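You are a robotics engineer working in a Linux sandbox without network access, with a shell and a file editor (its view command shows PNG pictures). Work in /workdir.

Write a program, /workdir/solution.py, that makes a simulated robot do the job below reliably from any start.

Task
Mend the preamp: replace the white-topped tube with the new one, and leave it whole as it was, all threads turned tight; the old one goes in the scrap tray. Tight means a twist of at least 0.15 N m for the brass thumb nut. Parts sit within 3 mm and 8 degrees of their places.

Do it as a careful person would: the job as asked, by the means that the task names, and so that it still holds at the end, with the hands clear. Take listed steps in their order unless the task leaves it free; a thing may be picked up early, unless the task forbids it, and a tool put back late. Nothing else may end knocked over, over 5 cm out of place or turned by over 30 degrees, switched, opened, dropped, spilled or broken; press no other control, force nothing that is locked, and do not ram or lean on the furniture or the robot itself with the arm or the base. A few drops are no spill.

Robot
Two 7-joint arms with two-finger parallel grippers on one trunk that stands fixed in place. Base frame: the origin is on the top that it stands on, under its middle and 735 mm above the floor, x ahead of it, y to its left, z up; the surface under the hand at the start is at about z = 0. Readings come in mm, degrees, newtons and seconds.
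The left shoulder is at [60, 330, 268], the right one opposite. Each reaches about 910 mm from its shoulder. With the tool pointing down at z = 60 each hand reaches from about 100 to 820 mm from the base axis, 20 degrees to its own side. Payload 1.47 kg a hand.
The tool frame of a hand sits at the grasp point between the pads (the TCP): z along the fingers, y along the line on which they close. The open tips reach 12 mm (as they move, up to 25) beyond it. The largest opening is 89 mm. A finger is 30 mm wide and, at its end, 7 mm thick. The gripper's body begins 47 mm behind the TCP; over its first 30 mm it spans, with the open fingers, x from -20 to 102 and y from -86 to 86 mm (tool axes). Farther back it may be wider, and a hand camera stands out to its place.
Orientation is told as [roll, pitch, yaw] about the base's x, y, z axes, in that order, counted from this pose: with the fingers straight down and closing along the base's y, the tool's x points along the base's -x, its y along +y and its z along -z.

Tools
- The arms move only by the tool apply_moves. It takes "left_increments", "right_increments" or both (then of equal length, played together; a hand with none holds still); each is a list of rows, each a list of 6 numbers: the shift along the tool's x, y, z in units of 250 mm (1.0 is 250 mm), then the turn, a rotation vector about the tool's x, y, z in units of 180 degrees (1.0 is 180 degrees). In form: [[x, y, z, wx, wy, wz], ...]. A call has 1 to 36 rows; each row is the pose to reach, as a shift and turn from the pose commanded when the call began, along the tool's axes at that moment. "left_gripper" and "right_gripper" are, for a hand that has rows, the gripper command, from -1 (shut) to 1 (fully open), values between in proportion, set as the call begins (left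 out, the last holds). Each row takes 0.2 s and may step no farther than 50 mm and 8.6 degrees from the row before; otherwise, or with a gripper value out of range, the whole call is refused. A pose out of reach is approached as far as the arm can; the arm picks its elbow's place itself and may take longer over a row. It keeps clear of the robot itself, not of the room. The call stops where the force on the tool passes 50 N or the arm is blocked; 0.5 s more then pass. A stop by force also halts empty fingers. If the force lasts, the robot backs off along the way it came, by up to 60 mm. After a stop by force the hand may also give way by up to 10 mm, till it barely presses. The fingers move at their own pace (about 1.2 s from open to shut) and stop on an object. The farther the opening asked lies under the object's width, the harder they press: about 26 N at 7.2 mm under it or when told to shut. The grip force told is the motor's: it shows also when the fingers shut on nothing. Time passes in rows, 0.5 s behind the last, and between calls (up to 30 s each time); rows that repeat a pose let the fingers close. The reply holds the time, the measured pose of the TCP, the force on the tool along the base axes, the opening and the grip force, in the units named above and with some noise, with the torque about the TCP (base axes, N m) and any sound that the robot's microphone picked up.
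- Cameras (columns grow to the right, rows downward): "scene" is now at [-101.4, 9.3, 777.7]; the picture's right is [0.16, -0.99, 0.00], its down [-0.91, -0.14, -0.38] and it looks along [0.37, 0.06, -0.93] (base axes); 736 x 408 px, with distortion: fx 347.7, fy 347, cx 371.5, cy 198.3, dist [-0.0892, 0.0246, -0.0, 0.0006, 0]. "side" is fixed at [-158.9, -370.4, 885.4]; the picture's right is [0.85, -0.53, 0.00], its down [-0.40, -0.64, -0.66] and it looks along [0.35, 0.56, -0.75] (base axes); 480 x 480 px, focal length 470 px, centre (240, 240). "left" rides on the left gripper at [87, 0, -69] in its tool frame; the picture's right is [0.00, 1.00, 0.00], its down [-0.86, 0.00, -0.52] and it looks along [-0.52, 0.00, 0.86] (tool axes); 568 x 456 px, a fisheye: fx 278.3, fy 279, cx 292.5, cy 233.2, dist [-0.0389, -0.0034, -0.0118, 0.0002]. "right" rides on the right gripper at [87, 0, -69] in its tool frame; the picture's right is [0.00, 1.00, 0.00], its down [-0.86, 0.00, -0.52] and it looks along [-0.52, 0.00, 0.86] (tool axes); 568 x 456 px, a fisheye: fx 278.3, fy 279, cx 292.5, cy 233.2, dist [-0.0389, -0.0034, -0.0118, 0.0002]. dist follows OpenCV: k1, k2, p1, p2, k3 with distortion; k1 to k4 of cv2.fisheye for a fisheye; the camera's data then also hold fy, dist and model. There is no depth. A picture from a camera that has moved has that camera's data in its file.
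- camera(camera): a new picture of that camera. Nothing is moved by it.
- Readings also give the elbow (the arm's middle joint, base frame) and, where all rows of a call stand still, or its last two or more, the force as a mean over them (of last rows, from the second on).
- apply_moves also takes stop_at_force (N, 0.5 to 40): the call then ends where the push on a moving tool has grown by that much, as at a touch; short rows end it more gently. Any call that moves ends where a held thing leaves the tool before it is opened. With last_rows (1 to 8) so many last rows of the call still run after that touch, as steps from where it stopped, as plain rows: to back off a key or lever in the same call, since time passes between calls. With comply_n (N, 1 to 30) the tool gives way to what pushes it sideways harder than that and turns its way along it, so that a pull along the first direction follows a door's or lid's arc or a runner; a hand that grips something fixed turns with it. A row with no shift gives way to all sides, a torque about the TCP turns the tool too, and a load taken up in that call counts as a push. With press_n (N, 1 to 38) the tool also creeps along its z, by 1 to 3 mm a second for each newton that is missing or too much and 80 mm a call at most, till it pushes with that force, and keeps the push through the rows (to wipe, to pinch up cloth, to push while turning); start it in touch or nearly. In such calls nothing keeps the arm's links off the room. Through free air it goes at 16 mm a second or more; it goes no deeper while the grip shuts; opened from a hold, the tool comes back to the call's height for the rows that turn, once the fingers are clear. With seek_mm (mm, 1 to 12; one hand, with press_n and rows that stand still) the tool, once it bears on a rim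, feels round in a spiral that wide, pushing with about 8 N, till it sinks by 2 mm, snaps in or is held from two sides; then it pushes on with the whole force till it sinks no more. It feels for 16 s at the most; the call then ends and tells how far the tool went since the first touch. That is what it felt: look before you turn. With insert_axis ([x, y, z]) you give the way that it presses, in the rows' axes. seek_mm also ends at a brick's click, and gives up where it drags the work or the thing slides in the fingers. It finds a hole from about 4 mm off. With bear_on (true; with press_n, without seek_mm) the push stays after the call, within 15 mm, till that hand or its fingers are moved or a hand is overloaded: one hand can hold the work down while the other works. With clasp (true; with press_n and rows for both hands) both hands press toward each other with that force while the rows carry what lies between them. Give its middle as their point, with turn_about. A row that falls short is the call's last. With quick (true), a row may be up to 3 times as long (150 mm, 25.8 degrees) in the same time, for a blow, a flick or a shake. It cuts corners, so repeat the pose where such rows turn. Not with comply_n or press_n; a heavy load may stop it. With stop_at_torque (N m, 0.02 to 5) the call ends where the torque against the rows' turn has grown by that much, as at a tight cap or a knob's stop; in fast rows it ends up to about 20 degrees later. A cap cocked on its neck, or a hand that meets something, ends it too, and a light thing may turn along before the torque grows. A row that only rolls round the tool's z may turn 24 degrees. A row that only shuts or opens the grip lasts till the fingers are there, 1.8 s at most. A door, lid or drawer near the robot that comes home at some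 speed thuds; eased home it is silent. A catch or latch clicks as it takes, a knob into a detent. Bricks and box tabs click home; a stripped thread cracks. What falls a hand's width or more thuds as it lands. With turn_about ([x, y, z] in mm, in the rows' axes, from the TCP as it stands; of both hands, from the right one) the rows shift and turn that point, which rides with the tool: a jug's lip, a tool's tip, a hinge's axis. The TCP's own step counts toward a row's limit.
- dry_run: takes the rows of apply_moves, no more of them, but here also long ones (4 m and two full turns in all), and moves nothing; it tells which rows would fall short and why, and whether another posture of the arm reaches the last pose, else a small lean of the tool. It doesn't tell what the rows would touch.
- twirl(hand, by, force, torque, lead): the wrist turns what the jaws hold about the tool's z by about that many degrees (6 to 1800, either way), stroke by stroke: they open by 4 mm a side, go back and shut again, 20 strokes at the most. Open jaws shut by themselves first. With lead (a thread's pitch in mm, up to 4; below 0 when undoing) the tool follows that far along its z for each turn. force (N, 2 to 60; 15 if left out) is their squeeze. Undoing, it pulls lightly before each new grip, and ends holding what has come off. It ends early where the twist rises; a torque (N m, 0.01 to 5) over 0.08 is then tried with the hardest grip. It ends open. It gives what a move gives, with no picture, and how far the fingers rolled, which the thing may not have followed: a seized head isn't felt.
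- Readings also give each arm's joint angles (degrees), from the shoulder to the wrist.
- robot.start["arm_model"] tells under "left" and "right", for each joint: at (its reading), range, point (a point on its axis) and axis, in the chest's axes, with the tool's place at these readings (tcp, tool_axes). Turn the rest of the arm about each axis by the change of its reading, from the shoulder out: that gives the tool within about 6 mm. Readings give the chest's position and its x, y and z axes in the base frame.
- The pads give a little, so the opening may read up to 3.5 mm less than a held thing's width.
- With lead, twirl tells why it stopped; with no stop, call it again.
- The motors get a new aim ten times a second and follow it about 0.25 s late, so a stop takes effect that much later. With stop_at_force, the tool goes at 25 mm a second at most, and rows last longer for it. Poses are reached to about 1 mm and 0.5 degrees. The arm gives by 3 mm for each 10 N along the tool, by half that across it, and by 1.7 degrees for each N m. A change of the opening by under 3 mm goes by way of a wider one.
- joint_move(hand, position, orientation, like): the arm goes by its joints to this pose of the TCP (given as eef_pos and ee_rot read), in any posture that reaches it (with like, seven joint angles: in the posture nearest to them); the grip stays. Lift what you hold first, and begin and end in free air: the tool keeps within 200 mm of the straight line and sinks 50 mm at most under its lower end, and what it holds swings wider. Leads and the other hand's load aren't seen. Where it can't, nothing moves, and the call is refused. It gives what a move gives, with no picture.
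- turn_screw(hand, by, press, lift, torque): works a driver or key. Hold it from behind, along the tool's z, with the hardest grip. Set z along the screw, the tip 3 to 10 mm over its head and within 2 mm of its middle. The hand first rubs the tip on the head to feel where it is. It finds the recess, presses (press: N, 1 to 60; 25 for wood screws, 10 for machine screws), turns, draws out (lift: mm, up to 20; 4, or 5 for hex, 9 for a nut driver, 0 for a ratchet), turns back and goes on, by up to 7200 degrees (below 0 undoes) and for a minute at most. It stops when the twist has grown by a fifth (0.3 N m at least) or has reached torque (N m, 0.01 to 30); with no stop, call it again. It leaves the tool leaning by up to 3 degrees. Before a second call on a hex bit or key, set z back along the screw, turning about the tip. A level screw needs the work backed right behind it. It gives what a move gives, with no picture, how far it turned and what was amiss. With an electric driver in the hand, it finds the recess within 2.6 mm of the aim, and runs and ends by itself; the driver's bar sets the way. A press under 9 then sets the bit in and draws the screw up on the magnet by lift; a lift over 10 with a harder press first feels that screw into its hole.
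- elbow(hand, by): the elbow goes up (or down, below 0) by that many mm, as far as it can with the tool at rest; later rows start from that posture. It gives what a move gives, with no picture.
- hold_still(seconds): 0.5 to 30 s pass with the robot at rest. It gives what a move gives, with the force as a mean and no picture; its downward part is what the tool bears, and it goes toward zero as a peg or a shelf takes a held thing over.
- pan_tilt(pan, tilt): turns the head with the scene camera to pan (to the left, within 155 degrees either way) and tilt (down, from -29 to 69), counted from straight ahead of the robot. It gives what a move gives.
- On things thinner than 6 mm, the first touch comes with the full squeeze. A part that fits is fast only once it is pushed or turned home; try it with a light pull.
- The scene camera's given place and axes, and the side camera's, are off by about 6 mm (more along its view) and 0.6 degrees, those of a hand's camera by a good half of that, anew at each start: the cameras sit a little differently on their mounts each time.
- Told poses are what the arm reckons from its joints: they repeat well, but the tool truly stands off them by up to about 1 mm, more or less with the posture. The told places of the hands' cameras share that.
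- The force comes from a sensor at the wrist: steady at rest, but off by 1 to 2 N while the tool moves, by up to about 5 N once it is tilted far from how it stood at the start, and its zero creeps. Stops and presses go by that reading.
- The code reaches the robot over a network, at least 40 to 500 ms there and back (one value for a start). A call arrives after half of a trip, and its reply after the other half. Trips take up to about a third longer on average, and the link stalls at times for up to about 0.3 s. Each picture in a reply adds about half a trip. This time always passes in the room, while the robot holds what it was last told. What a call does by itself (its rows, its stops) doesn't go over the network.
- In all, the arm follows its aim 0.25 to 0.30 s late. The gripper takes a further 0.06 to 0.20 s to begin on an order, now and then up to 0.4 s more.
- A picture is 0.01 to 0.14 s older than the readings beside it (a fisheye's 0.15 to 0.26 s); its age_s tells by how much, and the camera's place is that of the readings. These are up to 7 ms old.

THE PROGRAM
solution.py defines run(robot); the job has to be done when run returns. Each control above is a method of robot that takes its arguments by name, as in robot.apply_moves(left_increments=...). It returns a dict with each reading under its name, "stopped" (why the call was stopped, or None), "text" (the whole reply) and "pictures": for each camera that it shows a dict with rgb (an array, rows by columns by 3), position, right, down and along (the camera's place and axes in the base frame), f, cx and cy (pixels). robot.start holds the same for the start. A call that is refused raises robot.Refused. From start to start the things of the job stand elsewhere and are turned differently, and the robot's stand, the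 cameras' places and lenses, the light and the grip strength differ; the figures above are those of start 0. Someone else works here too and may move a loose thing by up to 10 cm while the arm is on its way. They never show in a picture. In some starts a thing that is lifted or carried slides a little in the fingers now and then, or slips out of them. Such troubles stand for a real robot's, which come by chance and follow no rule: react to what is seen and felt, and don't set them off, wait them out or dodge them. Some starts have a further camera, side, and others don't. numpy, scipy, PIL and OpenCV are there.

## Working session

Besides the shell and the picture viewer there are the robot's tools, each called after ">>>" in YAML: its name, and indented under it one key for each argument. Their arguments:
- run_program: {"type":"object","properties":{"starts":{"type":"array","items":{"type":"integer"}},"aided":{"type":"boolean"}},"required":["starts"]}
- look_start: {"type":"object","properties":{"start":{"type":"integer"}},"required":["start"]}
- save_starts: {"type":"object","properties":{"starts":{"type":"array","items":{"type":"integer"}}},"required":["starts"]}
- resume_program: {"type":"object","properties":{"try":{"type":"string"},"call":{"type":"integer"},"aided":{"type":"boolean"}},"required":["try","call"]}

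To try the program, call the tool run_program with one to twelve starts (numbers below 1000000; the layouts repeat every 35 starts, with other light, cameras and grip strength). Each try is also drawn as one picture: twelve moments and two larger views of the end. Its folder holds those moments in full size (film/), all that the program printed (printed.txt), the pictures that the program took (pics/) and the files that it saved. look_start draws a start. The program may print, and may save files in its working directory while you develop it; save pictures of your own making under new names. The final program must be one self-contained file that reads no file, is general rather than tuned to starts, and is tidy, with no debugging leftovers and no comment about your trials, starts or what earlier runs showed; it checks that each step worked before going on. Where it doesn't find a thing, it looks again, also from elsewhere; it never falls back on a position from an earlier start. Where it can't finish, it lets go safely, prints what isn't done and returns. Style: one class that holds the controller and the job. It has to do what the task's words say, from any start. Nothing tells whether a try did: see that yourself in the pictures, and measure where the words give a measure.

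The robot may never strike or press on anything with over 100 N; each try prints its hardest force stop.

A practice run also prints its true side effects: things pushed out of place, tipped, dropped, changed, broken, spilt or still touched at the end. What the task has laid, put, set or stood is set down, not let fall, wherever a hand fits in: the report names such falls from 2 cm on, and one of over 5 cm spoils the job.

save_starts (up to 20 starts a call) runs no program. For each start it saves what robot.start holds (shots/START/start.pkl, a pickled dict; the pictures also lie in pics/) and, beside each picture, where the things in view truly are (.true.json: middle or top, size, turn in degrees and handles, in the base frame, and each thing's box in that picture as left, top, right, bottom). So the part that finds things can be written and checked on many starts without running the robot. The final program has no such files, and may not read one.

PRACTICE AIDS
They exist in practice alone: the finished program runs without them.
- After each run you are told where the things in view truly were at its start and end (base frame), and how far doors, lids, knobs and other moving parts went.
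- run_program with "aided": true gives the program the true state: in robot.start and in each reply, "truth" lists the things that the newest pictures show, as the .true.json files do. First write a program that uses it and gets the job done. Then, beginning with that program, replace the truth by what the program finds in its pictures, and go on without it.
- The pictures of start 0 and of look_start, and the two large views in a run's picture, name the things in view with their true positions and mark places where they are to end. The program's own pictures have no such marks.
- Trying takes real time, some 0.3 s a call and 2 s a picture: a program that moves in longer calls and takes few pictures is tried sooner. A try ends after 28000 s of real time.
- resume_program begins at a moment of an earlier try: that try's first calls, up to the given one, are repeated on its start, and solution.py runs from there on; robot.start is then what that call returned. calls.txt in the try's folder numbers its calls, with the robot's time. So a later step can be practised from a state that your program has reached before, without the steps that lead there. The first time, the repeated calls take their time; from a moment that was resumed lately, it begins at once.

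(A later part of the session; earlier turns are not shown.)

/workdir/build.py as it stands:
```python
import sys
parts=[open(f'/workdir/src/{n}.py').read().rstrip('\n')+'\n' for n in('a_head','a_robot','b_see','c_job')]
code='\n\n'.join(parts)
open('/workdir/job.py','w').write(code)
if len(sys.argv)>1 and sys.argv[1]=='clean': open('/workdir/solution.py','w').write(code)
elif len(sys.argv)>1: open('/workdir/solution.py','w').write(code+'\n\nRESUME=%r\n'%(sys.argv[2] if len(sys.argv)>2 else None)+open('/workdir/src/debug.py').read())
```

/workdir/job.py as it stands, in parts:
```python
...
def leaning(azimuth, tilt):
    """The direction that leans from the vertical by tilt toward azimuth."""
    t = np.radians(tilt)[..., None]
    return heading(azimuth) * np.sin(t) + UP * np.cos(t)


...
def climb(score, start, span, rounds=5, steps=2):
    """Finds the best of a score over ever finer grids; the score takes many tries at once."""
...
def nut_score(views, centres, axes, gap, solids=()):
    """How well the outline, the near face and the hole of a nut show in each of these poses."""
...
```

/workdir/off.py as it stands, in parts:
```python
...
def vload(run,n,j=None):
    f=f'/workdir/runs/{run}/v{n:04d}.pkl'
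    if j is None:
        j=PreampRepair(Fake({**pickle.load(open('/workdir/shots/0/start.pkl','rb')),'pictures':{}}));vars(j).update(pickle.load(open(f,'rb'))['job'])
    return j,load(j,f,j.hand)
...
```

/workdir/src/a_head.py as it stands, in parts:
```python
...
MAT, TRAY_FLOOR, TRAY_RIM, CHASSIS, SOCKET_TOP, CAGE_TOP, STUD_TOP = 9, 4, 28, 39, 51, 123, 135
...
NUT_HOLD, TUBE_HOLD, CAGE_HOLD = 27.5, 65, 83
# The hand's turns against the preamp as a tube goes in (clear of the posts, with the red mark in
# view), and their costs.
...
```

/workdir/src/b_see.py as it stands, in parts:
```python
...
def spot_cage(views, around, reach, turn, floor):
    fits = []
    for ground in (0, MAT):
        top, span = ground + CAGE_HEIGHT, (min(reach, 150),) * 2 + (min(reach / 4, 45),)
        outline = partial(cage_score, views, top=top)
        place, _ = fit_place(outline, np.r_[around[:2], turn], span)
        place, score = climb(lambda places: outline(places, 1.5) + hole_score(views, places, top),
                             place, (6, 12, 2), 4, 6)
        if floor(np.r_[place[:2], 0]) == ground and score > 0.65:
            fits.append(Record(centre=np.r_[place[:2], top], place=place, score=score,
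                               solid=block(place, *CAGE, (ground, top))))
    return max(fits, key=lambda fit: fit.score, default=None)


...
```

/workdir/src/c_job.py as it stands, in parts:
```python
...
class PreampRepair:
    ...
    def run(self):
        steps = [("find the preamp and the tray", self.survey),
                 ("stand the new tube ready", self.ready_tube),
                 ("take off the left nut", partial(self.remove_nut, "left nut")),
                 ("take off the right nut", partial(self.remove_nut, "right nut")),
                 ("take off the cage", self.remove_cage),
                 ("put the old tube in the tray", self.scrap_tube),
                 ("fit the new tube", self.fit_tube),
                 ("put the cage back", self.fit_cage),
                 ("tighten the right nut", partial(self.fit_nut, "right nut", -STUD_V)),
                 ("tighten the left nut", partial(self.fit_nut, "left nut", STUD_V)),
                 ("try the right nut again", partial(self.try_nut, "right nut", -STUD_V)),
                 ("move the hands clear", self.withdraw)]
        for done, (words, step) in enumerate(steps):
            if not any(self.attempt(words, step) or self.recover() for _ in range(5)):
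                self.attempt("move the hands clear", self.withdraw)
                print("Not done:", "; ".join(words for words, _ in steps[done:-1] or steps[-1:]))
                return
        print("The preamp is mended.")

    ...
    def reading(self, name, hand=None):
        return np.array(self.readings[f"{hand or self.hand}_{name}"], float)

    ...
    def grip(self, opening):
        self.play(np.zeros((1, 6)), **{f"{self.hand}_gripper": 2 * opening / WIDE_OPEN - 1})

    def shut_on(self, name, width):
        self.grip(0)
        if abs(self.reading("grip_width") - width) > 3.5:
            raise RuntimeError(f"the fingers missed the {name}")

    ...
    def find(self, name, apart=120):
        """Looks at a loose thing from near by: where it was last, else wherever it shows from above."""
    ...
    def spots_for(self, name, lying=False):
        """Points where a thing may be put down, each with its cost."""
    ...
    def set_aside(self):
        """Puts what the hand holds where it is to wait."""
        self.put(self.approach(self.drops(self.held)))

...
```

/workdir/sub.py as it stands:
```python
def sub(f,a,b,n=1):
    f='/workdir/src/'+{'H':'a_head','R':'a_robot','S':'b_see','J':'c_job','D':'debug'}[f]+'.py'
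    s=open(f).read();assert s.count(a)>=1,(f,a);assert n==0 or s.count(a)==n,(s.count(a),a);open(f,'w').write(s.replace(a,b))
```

```bash
cd /workdir; sed -n 400,800p src/c_job.py; cat src/debug.py; cat t10.py t9.py
```

```text
            found = spot_cage(views, around, reach, self.preamp[2], self.floor)
        elif "nut" in name:
            found = spot_nut(views, around, reach, self.floor, solids)
        else:
            found = spot_tube(views, around, reach, self.floor, solids)
        if found:
            self.loose[name], self.last_seen[name] = found.solid, found.centre
        return found

    def find(self, name, apart=120):
        """Looks at a loose thing from near by: where it was last, else wherever it shows from above."""
        for _ in range(4):
            point = self.last_seen.get(name)
            if point is not None:
                self.use(self.hand_for(name, point))
                views = [] if name == "cage" else self.inspect(point, apart, without=[name])
                if len(views) < 2:
                    views += self.inspect(np.r_[point[:2], CAGE_TOP - 10 if name == "cage" else STUD_TOP],
                                          apart, FROM_ABOVE)
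                found = self.spot(name, views, point, 25)
                if not found or found.score < 0.3:
                    found = self.spot(name, views, point, 140)
                if found and np.linalg.norm((found.centre - point)[:2]) < 35:
                    found.views = views
                    return found
                if found:
                    continue
            for hand in HANDS:
                self.use(hand)
                if self.spot(name, self.overview(), self.board, 520):
                    break
            else:
                break
        raise RuntimeError(f"the {name} isn't to be seen")

    def hand_for(self, name, point):
        far = np.linalg.norm((point - self.models["right"].point[0])[:2]) > 620
        return "left" if far and "tube" in name else "right"

    # ------------------------------------------------------------------------------ carrying

    def spots_for(self, name, lying=False):
        """Points where a thing may be put down, each with its cost."""
        if name == "old tube" and "tray" in self.loose:
            tray = self.loose["tray"]
            return [(tray.middle + tray.axes @ (u, 0, TRAY_FLOOR - tray.middle[2]), abs(u) / 2)
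                    for u in (0, -15, 15, -30, 30)]
        own, rate = (LYING_SPOT, 0.1) if lying else (WAITING[name], 1)
        others = (grid(np.arange(-20, 81, 20), [-215, -198]) if name == "cage" else
                  grid(np.arange(-10, 71, 20), [-200, -170, -300]) if lying else
                  grid(np.arange(40, 101, 15), np.arange(-220, -129, 15)))
        spots = np.vstack([own, others.reshape(-1, 2)])
        points = placed(self.board, np.c_[spots, MAT * (spots[:, 1] > BOARD[1][0])])
        return sorted(zip(points, rate * np.linalg.norm(spots - own, axis=1)), key=lambda spot: spot[1])

    def drops(self, load, hand=None, choice=None):
        """Workable poses that put a load down the way up that it is to rest."""
        cage, scrap = load.name == "cage", load.name == "old tube"
        opening = 75 if cage else 42
        points, fingers = load.points @ load.resting.T, np.vstack(hand_shape(opening)[0]) @ load.resting.T
        foot = np.r_[(points.min(0) + points.max(0))[:2] / 2, min(points[:, 2].min(), fingers[:, 2].min() - 2.5)]
        turns = [0] if cage else np.arange(-180, 180, 15)
        rate = 0.25 if load.lying and not scrap else 0.01
        goals = [pose(spot - turned(UP, turn) @ foot, turned(UP, turn) @ load.resting, opening,
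                      cost + rate * abs(turn))
                 for spot, cost in self.spots_for(load.name, load.lying)[:choice] for turn in turns]
        return self.workable(goals, [load.name, "tray" * scrap], load=load.points, hand=hand)

    def set_aside(self):
        """Puts what the hand holds where it is to wait."""
        self.put(self.approach(self.drops(self.held)))

    def put(self, goal):
        name = self.held.name
        if not -11 < self.touch_down(goal) < 14:
            raise RuntimeError(f"the {name} didn't meet the ground where it should")
        points = self.aim.position + self.held.points @ self.aim.tool.T
        self.last_seen[name] = (points.min(0) + points.max(0)) / 2
        self.loose[name] = block((0, 0, 0), *np.c_[points.min(0), points.max(0)], 12 * (name != "cage"))
        self.release()

    def take_tube(self, tube, grasp, load):
        """Sees that a tube is still under the hand, and lifts it."""
        _, score = fit_tube([self.look()], tube, (2, 2, 0), self.solids(load.name, "tray", back=190))
        if score < 0.12:
            raise RuntimeError(f"the {load.name} isn't where it was")
        self.sink_to(grasp)
        self.shut_on(load.name, 27)
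        self.lift(load)

    def carrying_plans(self, name, tube, hand):
        """Ways for a hand to move a tube, as (cost, grasp, load), the best first.

        A tube stands on its thin spigot, so it is stood up only if its lean is known exactly.
        """
        plans, kinds = [], defaultdict(list)
        for grasp in tube_grasps(tube):
            kinds[tuple(np.round(tube.axis @ grasp.tool, 1)[::2])].append(grasp)
        for lying in {0: [False], FLAT_TILT: [False, True]}.get(tube.tilt, [True]):
            for grasps in kinds.values():
                if tube_load(name, tube, grasps[0], lying).resting[2, 2] > -0.45:
                    continue
                for grasp in islice(self.workable(grasps, [name], hand=hand), 2):
                    load = tube_load(name, tube, grasp, lying)
                    if drop := next(self.drops(load, hand, 4), None):
                        plans.append((grasp.cost + drop.cost + 40 * (lying and name == "new tube"), grasp, load))
        return sorted(plans, key=lambda plan: plan[0])

    def fetch_tube(self, name, tube):
        """Lifts a tube in a grasp with which it can be put where it is to go."""
        plans = {hand: self.carrying_plans(name, tube, hand) for hand in HANDS}
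        for hand in sorted(filter(plans.get, HANDS), key=lambda hand: plans[hand][0][0] - 10 * (hand == self.hand)):
            self.use(hand)
            for _, grasp, load in plans[hand][:10]:
                if self.go_over([grasp]):
                    return self.take_tube(tube, grasp, load)
        raise RuntimeError(f"the fingers found no room round the {name}")

    # ------------------------------------------------------------------------------ the steps

    def survey(self):
        self.preamp, score = caged_preamp(self.first_looks)
        self.board = self.preamp
        if score < 0.4:
            for hand in HANDS:
                self.use(hand)
                self.first_looks += [self.look(), self.look("scene")]
            raise RuntimeError("the preamp doesn't show")
        views = []
        for hand in ("left", "right"):
            self.use(hand)
            overview = self.overview()
            self.calibrate(overview)
            views += overview
        solids = self.solids()
        self.board, _ = fit_place(lambda places, gap: outline_score(
            views, places, BOARD, MAT, greyness, gap, solids), self.preamp, (8, 8, 2))
        self.spot("tray", views, self.board, 700)
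        self.spot("new tube", views, self.board, 520)
        if "tray" not in self.loose:
            self.find("tray")

    def ready_tube(self):
        """Gets the new tube to stand on the free end of the mat, and returns it."""
        name = "new tube"
        for _ in range(6):
            tube = self.find(name, 90)
            gaps = [np.linalg.norm((spot - tube.centre)[:2]) for spot, _ in self.spots_for(name)]
            if tube.tilt == 0 and (gaps[0] < 25 if "cage" in self.fitted else min(gaps) < 15):
                return tube
            self.fetch_tube(name, tube)
            self.set_aside()
        raise RuntimeError("the new tube won't stay standing")

    def sight_nut_on_stud(self, name, v, turn):
        """A nut's top as seen from both ends of a stroke, and the yaw at which the stroke begins.

        A stroke is half a turn, on the side that keeps the hand's camera off the left arm.
        """
        self.use("right")
        guess = self.on_preamp(v, CAGE_TOP + NUT_HEIGHT + 3)
        middle = bearing(guess - self.models["right"].point[0]) - 230
        views = []
        for yaw in (middle - turn / 2, middle + turn / 2):
            self.approach([pose(guess + UP * 55, downward(yaw), 45)], 0)
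            views.append(self.look())
        top, score = fit_nut(views, guess, (12, 12, 6))
        if score < 0.35:
            self.check_preamp(self.overview())
            raise RuntimeError(f"the {name} isn't on its stud")
        return top, middle + turn / 2

    def grip_nut_on_stud(self, name, v, turn):
        """Shuts the hand on a nut for a stroke, and tells the height of the nut's top."""
        top, yaw = self.sight_nut_on_stud(name, v, turn)
        grasp = pose(top + UP * (NUT_HOLD - NUT_HEIGHT + 0.5), downward(yaw))
        self.move(raised(grasp, 30))
        self.sink_to(grasp)
        self.shut_on(name, 24)
        return top[2]

    def regrip(self, name, angle):
        self.grip(34)
        self.twist(angle)
        self.shut_on(name, 24)

    def remove_nut(self, name):
        if name not in self.fitted:
            self.take_nut(name)
            return self.set_aside()
        top = self.grip_nut_on_stud(name, self.fitted[name], -180)
        for stroke in range(4 * THREAD_TURNS):
            self.twist(-180, PITCH)
            if (stroke + 1) / 2 * PITCH + top - CAGE_TOP - NUT_HEIGHT > THREAD_TURNS * PITCH:
                if self.comes_loose(5):
                    grasp = self.measured()
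                    centre = grasp.position - UP * (NUT_HOLD - NUT_HEIGHT / 2)
                    self.lift(carried(name, nut_shape(centre, UP), grasp))
                    return self.set_aside()
            self.regrip(name, 180)
        raise RuntimeError(f"the {name} doesn't come off")

    def take_nut(self, name):
        """Lifts a loose nut upright, first rolling it over as often as that takes."""
        for _ in range(6):
            nut = self.find(name, 90)
            self.fetch_nut(name, nut)
            if nut.tilt == 0:
                return
            self.set_aside()
        raise RuntimeError(f"the {name} won't lie the right way up")

    def fetch_nut(self, name, nut):
        for lean, roll in NUT_ROLLS[int((nut.tilt + 35) // 90)] + ((0, 0),):
            for grasp in islice(self.workable(nut_grasps(nut, lean, roll), [name]), 6):
                load = nut_load(name, nut, grasp, roll)
                if any(self.drops(load)) and self.go_over([grasp]):
                    views = [self.look()]
                    centre, score = climb(lambda centres: nut_score(
                        views, centres, np.tile(nut.axis, (len(centres), 1)), 1.5), nut.centre, (2, 2, 0))
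                    if score < 0.2:
                        raise RuntimeError(f"the {name} isn't where it was")
                    self.sink_to(shifted(grasp, (centre - nut.centre) / 2))
                    self.shut_on(name, 24)
                    return self.lift(load)
        raise RuntimeError(f"the fingers found no room round the {name}")

    def take_cage(self, place, top):
        grasp = self.approach([pose((*place[:2], top - CAGE_HEIGHT + CAGE_HOLD), downward(place[2] - 90), 78)])
        view = self.look()
        if cage_score([view], [place], 2, top)[0] < 0.2:
            raise RuntimeError("the cage isn't where it was")
        self.sink_to(grasp)
        self.shut_on("cage", 56)
        self.lift(carried("cage", placed(place, shell(*CAGE, (top - CAGE_HEIGHT, top), spacing=14)), grasp))
        self.move(raised(grasp, CAGE_HEIGHT + 35), pace=20)

    def take_loose_cage(self):
        cage = self.find("cage")
        self.take_cage(cage.place, cage.centre[2])

    def remove_cage(self):
        if "cage" in self.fitted:
            self.check_preamp(self.overview(120))
            self.take_cage(self.preamp, CAGE_TOP)
        elif "cage" not in self.loose:
            self.take_loose_cage()
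        if self.held:
            self.set_aside()

    def fitted_tube(self, v):
        return Record(centre=self.on_preamp(v, CHASSIS + 1 + TUBE_LENGTH / 2), axis=UP, tilt=0)

    def inspect_open_preamp(self):
        views = self.overview()
        self.check_preamp(views)
        return views

    def scrap_tube(self):
        name = "old tube"
        if name in self.fitted:
            views = self.inspect_open_preamp()
            white = {v: whiteness(views, self.fitted_tube(v)) for v in (-SOCKET_V, SOCKET_V)}
            if not np.ptp(list(white.values())) > 0.15:
                raise RuntimeError("neither tube's top is plainly white")
            self.socket = max(white, key=white.get)
            self.fitted.update({name: self.socket, "other tube": -self.socket})
            tube = self.fitted_tube(self.socket)
        else:
            tube = self.find(name, 90)
            if beside(self.find("tray").solid, tube.centre) < -5:
                return
        self.fetch_tube(name, tube)
        for _ in range(3):
            expected = self.last_seen["tray"]
            goal = self.approach(self.drops(self.held))
            tray = self.spot("tray", [self.look()], expected, 160)
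            if tray is None:
                self.set_aside()
                raise RuntimeError("the tray isn't where it was")
            if np.linalg.norm(tray.centre - expected) < 8:
                break
        self.put(goal)
        tube = self.spot(name, self.inspect(self.last_seen[name], 120, without=[name, "tray"]),
                         self.last_seen[name], 110)
        if tube and beside(self.loose["tray"], tube.centre) > -5:
            raise RuntimeError("the old tube is beside the tray")

    def fit_tube(self):
        if "new tube" not in self.fitted:
            self.insert_tube()
        for _ in range(4):
            views, tube = self.inspect_open_preamp(), self.fitted_tube(self.socket)
            solids = self.solids("new tube")
            tube.centre, score = fit_tube(views, tube, (2, 2, 0), solids)
            mark = mark_bearing(views, tube, solids)
            if score < 0.1 or mark is None:
                raise RuntimeError("the new tube doesn't show in its socket")
            askew = wrapped(mark - self.preamp[2] - 180)
            if abs(askew) < 4:
                return
            self.sink_to(self.approach(
                [pose(self.on_preamp(self.socket, CHASSIS + 1 + TUBE_HOLD), downward(self.preamp[2] + askew - 90), 42)]))
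            self.shut_on("new tube", 27)
            self.twist(askew, pace=3, stop_at_torque=0.15)
            self.release()
        raise RuntimeError("the new tube sits askew")

    def insert_tube(self):
        name = "new tube"
        tube = self.ready_tube()
        solids = self.solids(name)
        mark = mark_bearing(tube.views, tube, solids)
        if mark is None:
            mark = mark_bearing(self.inspect(tube.centre, 45, without=[name]), tube, solids)
        if mark is None:
            raise RuntimeError("the new tube's red mark doesn't show")
        hold = tube.centre + UP * (TUBE_HOLD - TUBE_LENGTH / 2)
        grasp = self.approach(self.workable(
            [pose(hold, downward(mark - 180 + turn), 45, cost) for turn, cost in FITTING_TURNS], [name]))
        self.take_tube(tube, grasp, tube_load(name, tube, grasp))
        seat = self.on_preamp(self.socket, CHASSIS + 1 + TUBE_HOLD)
        goal = pose(seat, turned(UP, self.preamp[2] + 180 - mark) @ grasp.tool, 27)
        self.approach([goal], 100)
        if self.feel_into(goal, 20, 8) > 3:
            self.feel_into(goal, 20, 3)
        if self.measured().position[2] > seat[2] + 8 or self.comes_loose(3):
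            raise RuntimeError("the new tube's pins don't go in")
        self.fitted[name] = self.socket
        self.release()

    def fit_cage(self):
        if "cage" not in self.fitted:
            self.take_loose_cage()
            goal = pose(self.on_preamp(0, CHASSIS + CAGE_HOLD), downward(self.preamp[2] - 90))
            self.approach([goal], CAGE_HEIGHT + 35)
            hand, view = self.measured(), self.look()
            top = hand.position[2] - CAGE_HOLD + CAGE_HEIGHT
            place, score = climb(lambda places: hole_score([view], places, top),
                                 (*hand.position[:2], self.preamp[2]), (2, 10, 0), 3, 10)
            if score > 0.2:
                goal = shifted(goal, np.r_[hand.position[:2] - place[:2], 0])
                self.move(raised(goal, CAGE_HEIGHT + 35))
            if self.feel_into(goal, 8, 9) < 9:  # Lifted a little, it hangs square again.
                goal = pose(np.r_[self.aim.position[:2], goal.position[2]], goal.tool)
                self.follow(raised(goal, 6), pace=2)
            if self.feel_into(goal, 8, 30) > 5:
                self.move(raised(goal, CAGE_HEIGHT + 35), pace=10)
                raise RuntimeError("the cage doesn't go over the tubes and its studs")
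            self.fitted["cage"] = 0
            self.release()
        self.check_preamp(self.overview(120))

    def fit_nut(self, name, v):
        if name not in self.fitted:
            self.take_nut(name)
            seat = self.on_preamp(v, CAGE_TOP + THREAD_TURNS * PITCH + NUT_HOLD)
            goal = self.approach([pose(seat, downward(self.preamp[2] - 180))], 40)
            if self.feel_into(goal, 5, 3) > 3:
                raise RuntimeError(f"the {name} doesn't go over its stud")
            self.fitted[name] = v
            self.release()
        self.grip_nut_on_stud(name, v, 180)
        start, snug = self.aim, False
        for _ in range(5 * THREAD_TURNS):
            if snug and self.turn_tight():
                break
            snug = not snug and self.twist(180, PITCH, 15, stop_at_torque=0.12)
            self.regrip(name, 45 - (turn_between(start.tool, self.aim.tool)[2] + 45) % 360)
        else:
            raise RuntimeError(f"the {name} doesn't get tight")
        self.release()
        top, _ = self.sight_nut_on_stud(name, v, -180)
        if top[2] > CAGE_TOP + NUT_HEIGHT + 2.5:
            self.remove_nut(name)
            raise RuntimeError(f"the {name} got tight before it was down")

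    def turn_tight(self):
        """Turns a snug nut on with the hardest grip, and tells whether it held against the twist."""
        reply = self.call("twirl", hand=self.hand, by=90, torque=TIGHT, lead=PITCH)
        self.aim = self.measured()
        return "torque asked for" in (reply["stopped"] or "")

    def try_nut(self, name, v):
        """Sees to it that a nut is still tight once the other one has drawn the cage down."""
        self.grip_nut_on_stud(name, v, 180)
        if not self.turn_tight():
            self.release()
            self.fit_nut(name, v)
        self.release()


def run(robot):
    PreampRepair(robot).run()
import pickle,time,os
np.set_printoptions(precision=1,suppress=True,linewidth=220)
LOG=open('log.txt','w',buffering=1)
def log(*a): print(*a,file=LOG)
class Spy:
    def __init__(s,r): s.r=r;s.start=r.start;s.Refused=r.Refused;s.n=0;s.job=None;s.truth=None
    def __getattr__(s,name):
        def f(**kw):
            s.n+=1
            if s.n>1300: raise SystemExit('dev guard: calls')
            try: rep=getattr(s.r,name)(**kw)
            except s.Refused as e: log(s.n,name,'REFUSED',e);raise
            h=kw.get('hand') or s.job.hand
            if rep.get('truth'): s.truth=rep['truth']
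            if name=='dry_run':
                if 'fall short' in rep['text']: log(s.n,'dry',rep['text'][:230])
            elif name=='camera':
                j=s.job;p=dict(rep['pictures'][kw['camera']]);p['state']={k:v for k,v in j.readings.items() if k not in('pictures','text','arm_model','truth')};p['truth']=rep.get('truth');p['job']=state(j)
                pickle.dump(p,open(f'v{s.n:04d}.pkl','wb'));log(s.n,'PIC',kw['camera'])
            else:
                o={k.split('_',1)[-1] if 'gripper' in k else k:(round(v,2) if np.isscalar(v) and not isinstance(v,str) else len(v)) for k,v in kw.items() if k not in('position','orientation','hand','like')}
                n=o.pop(h+'_increments','J');snd=[l for l in rep['text'].split('\n') if 'heard' in l]
                if name=='twirl': log('   twirl:',[l for l in rep['text'].split('\n') if 'rolled' in l or 'stopped' in l])
                log(s.n,f"t{rep['time']:.0f}",h[0],n,o or '',np.array(rep[h+'_eef_pos']),np.array(rep[h+'_ee_rot']).round(),'F',np.array(rep[h+'_force']),'Mz',rep[h+'_moment'][2],'w',rep[h+'_grip_width'],'q',np.round(rep[h+'_joint angles']).astype(int),('STOP '+rep['stopped'][:110]) if rep['stopped'] else '',*snd)
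                if rep.get('truth') and 140<rep[h+'_eef_pos'][2]<160 and 20<rep[h+'_grip_width']<37: log('      nuts',[(int(t['centre'][1]),int(t['yaw'])) for t in rep['truth'] if 'nut' in t['name'] and t['centre'][2]>120])
                if rep[h+'_elbow'][2]<330: log('      LOW elbow',rep[h+'_elbow'])
            return rep
        return f
KEYS=('mounts','hand','aim','held','preamp','board','socket','fitted','loose','last_seen')
def state(j): return {k:getattr(j,k) for k in KEYS}
def brief(x):
    if isinstance(x,Record): return '{'+' '.join(f'{k}={np.round(v,2).tolist()}' for k,v in vars(x).items() if k in('centre','axis','score','place','tilt'))+'}'
    if isinstance(x,tuple): return ' '.join(map(brief,x))
    return str(x if x is None else np.round(x,2).tolist())
def traced(name):
    f=globals()[name]
    def g(*a,**k):
        traced.depth+=1
        try: r=f(*a,**k)
        finally: traced.depth-=1
        if traced.depth==0: log('   =',name,brief(r))
        return r
    globals()[name]=g
traced.depth=0
for _n in('climb','fit_nut','fit_tube','fit_place','spot_tube','spot_nut','spot_cage','spot_tray','whiteness','mark_bearing','caged_preamp'): traced(_n)
def run(robot):
    spy=Spy(robot);skip=[]
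    if RESUME:
        saved=pickle.load(open(RESUME,'rb'));spy.start={**saved['start'],**robot.start,'pictures':{}};spy.n=saved['n'];skip=saved['done']
    job=spy.job=PreampRepair(spy)
    if RESUME: vars(job).update(saved['job'])
    done=list(skip);fails=[];attempt=job.attempt
    def logged(words,step):
        if words in skip: return True
        log('##',words,'after call',spy.n,time.strftime('%H:%M:%S'),'preamp',job.preamp)
        pickle.dump(dict(job=state(job),n=spy.n,done=done,start={k:v for k,v in spy.start.items() if k!='pictures'}),open(f's{spy.n:04d}.pkl','wb'))
        def told():
            try: step()
            except RuntimeError as e:
                log('!!',e);fails.append(words)
                if len(fails)>6 or fails.count(words)>3: raise SystemExit('dev guard')
                raise
        ok=attempt(words,told)
        if ok and words not in('draw back','let go') and not words.endswith(' down'): done.append(words)
        if spy.truth: log('   truth',[(t['name'][:9],*t.get('centre',t.get('top')),t.get('yaw'),t.get('tilt')) for t in spy.truth if 'shirt' not in t['name'] and 'leaf' not in t['name']].__repr__().replace('.0','').replace("'",''))
        return ok
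    job.attempt=logged
    job.run()
from off import *
for run,LL,c in(('031_start12',([161,166],[186,192],[170,174,178,182]),(175,180,129.5)),('032_start12',([214,219],[214,223]),(276,-12,15.5))):
  for L in LL:
    j,_=vload(run,L[0]);V=[vload(run,n,j)[1] for n in L]
    print(L,[round(float(climb(lambda p:nut_score(V,p,np.tile(leaning(np.array(0.),np.array(t)),(len(p),1)),1.5),c,(3,3,0))[1]),2) for t in(0.,180.)])
from off import *
import re,sys
def go(run,L,point,reach=25,name='left nut',note=''):
    j,_=vload(run,L[0]);V=[vload(run,n,j)[1] for n in L];t0=time.time()
    j.fitted.pop(name,None)
    t=j.spot(name,V,np.array(point,float),reach)
    T=[t for v in V for t in (v.truth or []) if 'nut' in t['name']]
    T=min(T,key=lambda t:np.linalg.norm(np.array(t['centre'])[:2]-point[:2])) if T else None
    old=t and t.tilt==0 and fit_nut(V,t.centre+UP*6.5,(3,3,0))
    print(run,len(L),reach,f'{time.time()-t0:.1f}s',t and (t.centre.round(1),round(bearing(t.axis)),round(t.tilt),round(t.score,2)),'true',T and (T['centre'],T['tilt']),note,old and (old[0].round(1),round(old[1],2)))
if __name__=='__main__':
  for L,c,w in(([179,183,187,191],(186,-149,12),-80),([214,219,223],(276,-12,16),0),([245,250,254],(224,-51,21),25),([275,280,285],(187,-51,21),-155)):
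    go('032_start12',L,c,note=w);go('032_start12',L[:2],c,note=w);go('032_start12',L[1:],c,140,note=w);go('032_start12',L[::2],c,note=w)
  go('031_start12',[161,166],(195,218,138),140);go('031_start12',[186,192],(175,180,130));go('031_start12',[170,174,178,182],(195,150,0),520)
  go('031_start18',vlist('031_start18',205,218),(195,218,138))
  for run in('031_start4','031_start10','031_start34','026_start2','026_start7','026_start16'):
    lines=open(f'runs/{run}/log.txt').read().split('\n');L=[];name=None
    for l in lines:
        if l.startswith('##'): L=[];name='left nut' if 'left' in l else 'right nut'
        if ' PIC ' in l: L.append(int(l.split()[0]))
        if '= spot_nut {' in l: go(run,L[-3:],eval(re.search(r'centre=(\[.*?\])',l).group(1)),name=name);L=[]
```

```bash
cd /workdir; cat off.py; for b in 5 4 3.5 3; do sed -i "s/^NUT_HEIGHT, NUT_RADIUS, BOSS = 13, 12.2, [0-9.]*/NUT_HEIGHT, NUT_RADIUS, BOSS = 13, 12.2, $b/" src/a_head.py; python3 build.py; echo BOSS $b; python3 t10.py; done
```

```text
"offline helpers on top of job.py"
import pickle,glob,json,time,numpy as np,cv2
from job import *
np.set_printoptions(precision=2,suppress=True,linewidth=200)
class Fake:
    class Refused(Exception): pass
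    def __init__(s,start): s.start=start
def fresh(s): return PreampRepair(Fake(pickle.load(open(f'/workdir/shots/{s%35}/start.pkl','rb'))))
def load(j,f,hand='right'):
    p=pickle.load(open(f,'rb'));j.readings.update(p['state']);v=j.view(hand,p);v.rgb=p['rgb'];v.truth=p.get('truth');v.hand=j.measured(hand) if hand in HANDS else None;return v
def truth(s):
    T={}
    for f in glob.glob(f'/workdir/shots/{s%35}/pics/*.true.json'):
        for t in json.load(open(f))['things']: T[(t['name'],str(t.get('centre',t.get('top'))))]=t
    return list(T.values())
def get(T,name): return [t for t in T if t['name']==name]
S12=[0,1,2,6,10,11,13,18,19,22,24,34]
def surveyed(s):
    j=fresh(s);j.preamp,_=caged_preamp(j.first_looks);j.hand='right'
    V=[load(j,f'/workdir/runs/014_start{s}/R{k}.pkl') for k in range(5)];j.board=j.preamp;j.calibrate(V);j.board=j.preamp
    return j,V
def crop(v,P,lines=(),size=60,k=4,gain=1):
    u,w=project(v,np.array(P,float));M=np.array([[k,0,size*k/2-k*u],[0,k,size*k/2-k*w]],float)
    im=cv2.warpAffine(np.clip(v.rgb[:,:,::-1]*float(gain),0,255).astype(np.uint8),M,(int(size*k),int(size*k)),flags=cv2.INTER_CUBIC)
    for L in lines:
        for q in project(v,np.array(L,float).reshape(-1,3))@M[:,:2].T+M[:,2]:
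            if np.isfinite(q).all() and abs(q).max()<1e4: cv2.circle(im,(int(round(q[0])),int(round(q[1]))),1,(0,255,0),-1)
    return im
def sheet(ims,cols,f='/workdir/v/m.png'):
    ims=list(ims)+[ims[0]*0]*(-len(ims)%cols)
    cv2.imwrite(f,np.vstack([np.hstack(ims[i:i+cols]) for i in range(0,len(ims),cols)]))

def vload(run,n,j=None):
    f=f'/workdir/runs/{run}/v{n:04d}.pkl'
    if j is None:
        j=PreampRepair(Fake({**pickle.load(open('/workdir/shots/0/start.pkl','rb')),'pictures':{}}));vars(j).update(pickle.load(open(f,'rb'))['job'])
    return j,load(j,f,j.hand)
def vlist(run,a,b): return [n for n in sorted(int(f[-8:-4]) for f in glob.glob(f'/workdir/runs/{run}/v*.pkl')) if a<=n<=b]
BOSS 5
[161, 166] [0.63, 0.61]
[186, 192] [0.59, 0.64]
[170, 174, 178, 182] [0.71, 0.79]
[214, 219] [0.84, 0.47]
[214, 223] [0.82, 0.48]
BOSS 4
[161, 166] [0.63, 0.72]
[186, 192] [0.61, 0.72]
[170, 174, 178, 182] [0.72, 0.89]
[214, 219] [0.79, 0.43]
[214, 223] [0.79, 0.5]
BOSS 3.5
[161, 166] [0.62, 0.77]
[186, 192] [0.61, 0.76]
[170, 174, 178, 182] [0.72, 0.92]
[214, 219] [0.77, 0.41]
[214, 223] [0.77, 0.53]
BOSS 3
[161, 166] [0.61, 0.8]
[186, 192] [0.6, 0.78]
[170, 174, 178, 182] [0.71, 0.93]
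[214, 219] [0.75, 0.42]
[214, 223] [0.74, 0.57]
```

```bash
cd /workdir; sed -i "s/^NUT_HEIGHT, NUT_RADIUS, BOSS = 13, 12.2, [0-9.]*/NUT_HEIGHT, NUT_RADIUS, BOSS = 13, 12.2, 3.5/" src/a_head.py; python3 build.py; time python3 t9.py
```

```text
032_start12 4 25 1.3s (array([ 186. , -148.2,   12.4]), -77, 96, np.float64(0.45)) true ([186.0, -149.0, 12.0], 90) -80 False
032_start12 2 25 0.8s (array([ 185.9, -148.2,   12.5]), -75, 97, np.float64(0.52)) true ([186.0, -149.0, 12.0], 90) -80 False
032_start12 3 140 1.0s (array([ 185.8, -148.4,   12.3]), -76, 95, np.float64(0.5)) true ([186.0, -149.0, 12.0], 90) -80 False
032_start12 2 25 0.7s None true ([186.0, -149.0, 12.0], 90) -80 None
032_start12 3 25 1.3s (array([275.6, -11.3,  16.8]), 0, 0, np.float64(0.86)) true ([276.0, -12.0, 16.0], 0) 0 (array([275.4, -11.5,  23.3]), np.float64(0.57))
032_start12 2 25 0.9s (array([275.5, -11.5,  16.7]), 0, 0, np.float64(0.85)) true ([276.0, -12.0, 16.0], 0) 0 (array([275.8, -11.6,  23.2]), np.float64(0.58))
032_start12 2 140 2.7s (array([275.4, -11.1,  16.9]), 0, 0, np.float64(0.87)) true ([276.0, -12.0, 16.0], 0) 0 (array([274.9, -11. ,  23.4]), np.float64(0.62))
032_start12 2 25 0.8s (array([276.7, -11. ,  15.7]), 0, 0, np.float64(0.79)) true ([276.0, -12.0, 16.0], 0) 0 (array([275.9, -11.6,  22.2]), np.float64(0.67))
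032_start12 3 25 1.4s (array([225.2, -50.7,  21.3]), -153, 94, np.float64(0.59)) true ([224.0, -51.0, 21.0], 90) 25 False
032_start12 2 25 1.1s (array([224.8, -51.3,  21.7]), -150, 81, np.float64(0.39)) true ([224.0, -51.0, 21.0], 90) 25 False
032_start12 2 140 0.4s None true ([224.0, -51.0, 21.0], 90) 25 None
032_start12 2 25 0.9s (array([225.2, -50.8,  21.3]), -153, 94, np.float64(0.75)) true ([224.0, -51.0, 21.0], 90) 25 False
032_start12 3 25 2.0s (array([187.3, -50.8,  21.4]), 31, 84, np.float64(0.59)) true ([187.0, -51.0, 21.0], 90) -155 False
032_start12 2 25 2.4s (array([186.5, -50.9,  21. ]), 28, 88, np.float64(0.55)) true ([187.0, -51.0, 21.0], 90) -155 False
032_start12 2 140 2.9s (array([187.4, -50.8,  21.5]), 29, 82, np.float64(0.52)) true ([187.0, -51.0, 21.0], 90) -155 False
032_start12 2 25 1.0s (array([187.7, -50.8,  21.2]), 29, 86, np.float64(0.71)) true ([187.0, -51.0, 21.0], 90) -155 False
031_start12 2 140 1.3s (array([175.2, 179.9, 129.5]), 0, 180, np.float64(0.8)) true ([175.0, 180.0, 129.0], 180)  False
031_start12 2 25 1.8s (array([175.5, 180.2, 129.5]), 0, 180, np.float64(0.79)) true ([175.0, 180.0, 129.0], 180)  False
031_start12 4 520 2.8s (array([175.1, 179.9, 129.5]), 0, 180, np.float64(0.95)) true ([175.0, 180.0, 129.0], 180)  False
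031_start18 2 25 0.6s (array([194.2, 218.4, 136.5]), 0, 0, np.float64(0.91)) true ([195.0, 218.0, 135.0], 0)  (array([194.3, 217.9, 143. ]), np.float64(0.7))
031_start4 2 25 0.8s (array([339.3,  41.5,  16.9]), 0, 0, np.float64(0.97)) true ([340.0, 42.0, 16.0], 0)  (array([339.1,  41.3,  23.4]), np.float64(0.71))
031_start4 2 25 1.1s (array([284.9,  40.9,  16.5]), 0, 0, np.float64(0.96)) true ([286.0, 42.0, 16.0], 0)  (array([284.7,  41.2,  23. ]), np.float64(0.64))
031_start10 2 25 1.1s (array([340. ,  91.8,  16.5]), 0, 0, np.float64(0.97)) true ([341.0, 92.0, 16.0], 0)  (array([339.5,  91.9,  23. ]), np.float64(0.73))
031_start10 2 25 1.1s (array([285.4,  91. ,  16.6]), 0, 0, np.float64(0.94)) true ([286.0, 91.0, 16.0], 0)  (array([285.3,  91. ,  23.1]), np.float64(0.59))
031_start34 2 25 0.9s (array([339.5,  42.3,  17.1]), 0, 0, np.float64(1.01)) true ([340.0, 42.0, 16.0], 0)  (array([339.4,  42.3,  23.6]), np.float64(0.71))
031_start34 2 25 1.0s (array([285.4,  42.2,  16.7]), 0, 0, np.float64(0.92)) true ([286.0, 43.0, 16.0], 0)  (array([285.2,  42.6,  23.2]), np.float64(0.65))
026_start2 2 25 0.9s (array([338.1,  41.8,  16.3]), 0, 0, np.float64(0.99)) true None  (array([337.7,  41.6,  22.8]), np.float64(0.74))
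026_start2 2 25 1.0s (array([283.6,  41. ,  16.4]), 0, 0, np.float64(0.94)) true None  (array([283.5,  41. ,  22.9]), np.float64(0.58))
026_start7 2 25 0.9s (array([339.9,  42.4,  16.2]), 0, 0, np.float64(0.98)) true None  (array([339.4,  42.1,  22.8]), np.float64(0.82))
026_start7 2 25 0.8s (array([285.5,  42.2,  16.4]), 0, 0, np.float64(1.02)) true None  (array([285.3,  42.3,  22.9]), np.float64(0.69))
026_start7 2 25 0.8s (array([210.7,  29. ,  16.6]), 0, 0, np.float64(0.88)) true None  (array([209.4,  29. ,  23.1]), np.float64(0.67))
026_start7 2 25 0.9s (array([209.8,  28.5,  16.5]), 0, 0, np.float64(0.97)) true None  (array([209.8,  28.7,  23. ]), np.float64(0.61))
026_start7 2 25 1.0s (array([209.4,  32.1,  16.2]), 0, 0, np.float64(0.96)) true None  (array([209.4,  32.2,  22.7]), np.float64(0.65))
026_start16 2 25 0.9s (array([339. ,  40.6,  16.9]), 0, 0, np.float64(0.91)) true None  (array([338.3,  40.4,  23.4]), np.float64(0.72))
026_start16 2 25 0.9s (array([285. ,  40.7,  17.2]), 0, 0, np.float64(0.96)) true None  (array([284.4,  40.9,  23.7]), np.float64(0.62))
real	0m45.787s
user	0m39.897s
sys	0m0.259s
```

```bash
cd /workdir; cat > t11.py <<'E'
from off import *
import job
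for b in (5,4,3.5,3):
  job.BOSS=b
  print('BOSS',b)
  for L,c,w in(([179,183,187,191],(186,-148.2,12),-78),([245,250,254],(225.1,-50.8,21.2),27),([275,280,285],(187.4,-50.8,21.2),-151)):
    j,_=vload('032_start12',L[0]);V=[vload('032_start12',n,j)[1] for n in L]
    out=[]
    for VV in [V]+[[v] for v in V]:
      out.append([round(float(climb(lambda p:nut_score(VV,p,np.tile(leaning(np.array(float(a)),np.array(90.)),(len(p),1)),1.5),c,(2,2,0) if len(VV)>1 else (1,1,0))[1]),2) for a in(w,w+180)])
    print(w,out)
E
python3 t11.py; cat runs/032_start12/printed.txt | head -50; grep -v PIC runs/032_start12/log.txt | grep -i 'true\|truth\|nut\|roll' | head -40
```

```text
BOSS 5
-78 [[0.45, 0.32], [0.23, 0.08], [0.72, 0.39], [0.28, 0.26], [0.42, 0.23]]
27 [[0.41, 0.6], [0.33, 0.52], [0.1, 0.25], [0.46, 0.8]]
-151 [[0.5, 0.62], [0.51, 0.71], [0.26, 0.25], [0.46, 0.73]]
BOSS 4
-78 [[0.44, 0.33], [0.21, 0.11], [0.73, 0.4], [0.25, 0.26], [0.44, 0.21]]
27 [[0.43, 0.59], [0.35, 0.53], [0.18, 0.23], [0.52, 0.79]]
-151 [[0.49, 0.58], [0.55, 0.69], [0.21, 0.24], [0.48, 0.75]]
BOSS 3.5
-78 [[0.42, 0.33], [0.22, 0.15], [0.73, 0.41], [0.24, 0.25], [0.43, 0.24]]
27 [[0.44, 0.57], [0.35, 0.52], [0.21, 0.22], [0.58, 0.78]]
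-151 [[0.47, 0.55], [0.56, 0.68], [0.18, 0.22], [0.49, 0.74]]
BOSS 3
-78 [[0.4, 0.32], [0.23, 0.18], [0.72, 0.42], [0.22, 0.24], [0.4, 0.27]]
27 [[0.45, 0.54], [0.34, 0.5], [0.2, 0.22], [0.63, 0.75]]
-151 [[0.43, 0.5], [0.55, 0.65], [0.16, 0.19], [0.49, 0.72]]
0 180 45 -80 w 23.2
   meant [ 187.6 -151.1   16. ] [ 0.2 -1.  -0.2] way -80 true ([186.0, -149.0, 12.0], -169.0, 90) call 191 4
1 90 0 50 w 23.2
   meant [282.  -10.6  24.5] [0.6 0.1 0.8] way 10 true ([276.0, -12.0, 16.0], -58.0, 0) call 223 3
2 180 -30 80 w 24.3
   meant [227.2 -50.9  27.5] [ 0.9  0.4 -0.2] way 25 true ([224.0, -51.0, 21.0], 115.0, 90) call 254 3
3 90 0 0 w 23.2
   meant [187.2 -51.1  21.2] [-0.9 -0.4  0. ] way -155 true ([187.0, -51.0, 21.0], -65.0, 90) call 285 3
4 90 15 -50 w 23.2
Traceback (most recent call last):
  File "solution.py", line 1639, in run
    j.look();j.sink_to(g);j.grip(0);print(k,nut.tilt,lean,roll,'w',j.reading('grip_width'));j.lift(l)
                                                                                            ~~~~~~^^^
  File "solution.py", line 1051, in lift
    self.move(raised(start, HOVER), pace=20)
    ~~~~~~~~~^^^^^^^^^^^^^^^^^^^^^^^^^^^^^^^
  File "solution.py", line 882, in move
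    if self.follow(*way, way[-1], **options):
       ~~~~~~~~~~~^^^^^^^^^^^^^^^^^^^^^^^^^^
  File "solution.py", line 877, in follow
    return any(self.play(self.rows_to(steps[i:i + 22]), **options) for i in range(0, len(steps), 22))
  File "solution.py", line 877, in <genexpr>
    return any(self.play(self.rows_to(steps[i:i + 22]), **options) for i in range(0, len(steps), 22))
               ~~~~~~~~~^^^^^^^^^^^^^^^^^^^^^^^^^^^^^^^^^^^^^^^^^^
  File "solution.py", line 867, in play
    raise RuntimeError(f"the {name} slipped out")
RuntimeError: the left nut slipped out
      nuts [(180, -116), (82, -90)]
      nuts [(-44, -75), (82, -90)]
      nuts [(-38, 175), (82, -90)]
```

```bash
cd /workdir; sed -i "s/^NUT_HEIGHT, NUT_RADIUS, BOSS = 13, 12.2, [0-9.]*/NUT_HEIGHT, NUT_RADIUS, BOSS = 13, 12.2, 4/" src/a_head.py
python3 - <<'E'
from sub import sub
sub('H','''# The hand's turns against the preamp''','''# What the opening reads with a thing between the fingers.
WIDTHS = {"nut": (20.5, 27.5), "tube": (23, 33), "cage": (52, 60)}
# The hand's turns against the preamp''')
sub('J','''    def shut_on(self, name, width):
        self.grip(0)
        if abs(self.reading("grip_width") - width) > 3.5:
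''','''    def shut_on(self, name):
        self.grip(0)
        least, most = WIDTHS[name.split()[-1]]
        if not least < self.reading("grip_width") < most:
''')
import re
s=open('src/c_job.py').read()
s=re.sub(r'self\.shut_on\(([^,()]+), \d+\)',r'self.shut_on(\1)',s)
open('src/c_job.py','w').write(s)
sub('S','for ground in (0, MAT):','for ground in (0, MAT, CHASSIS):')
sub('J','''                 ("put the old tube in the tray"''','''                 ("lay the nuts ready", self.gather_nuts),
                 ("put the old tube in the tray"''')
sub('J','''        if name not in self.fitted:
            self.take_nut(name)
            return self.set_aside()
        top =''','''        if name not in self.fitted:  # One that has fallen off the cage is fetched once that is gone.
            if self.find(name, 90).centre[2] > CAGE_TOP:
                self.take_nut(name)
                self.set_aside()
            return
        top =''')
sub('J','''    def take_nut(self, name):''','''    def gather_nuts(self):
        for name in ("left nut", "right nut"):
            if min(np.linalg.norm((spot - self.last_seen[name])[:2]) for spot, _ in self.spots_for(name)) > 12:
                self.take_nut(name)
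                self.set_aside()

    def take_nut(self, name):''')
E
grep -n shut_on src/c_job.py; python3 build.py dev
```

```text
130:    def shut_on(self, name):
489:        self.shut_on(load.name)
580:        self.shut_on(name)
586:        self.shut_on(name)
633:                    self.shut_on(name)
643:        self.shut_on("cage")
713:            self.shut_on("new tube")
```

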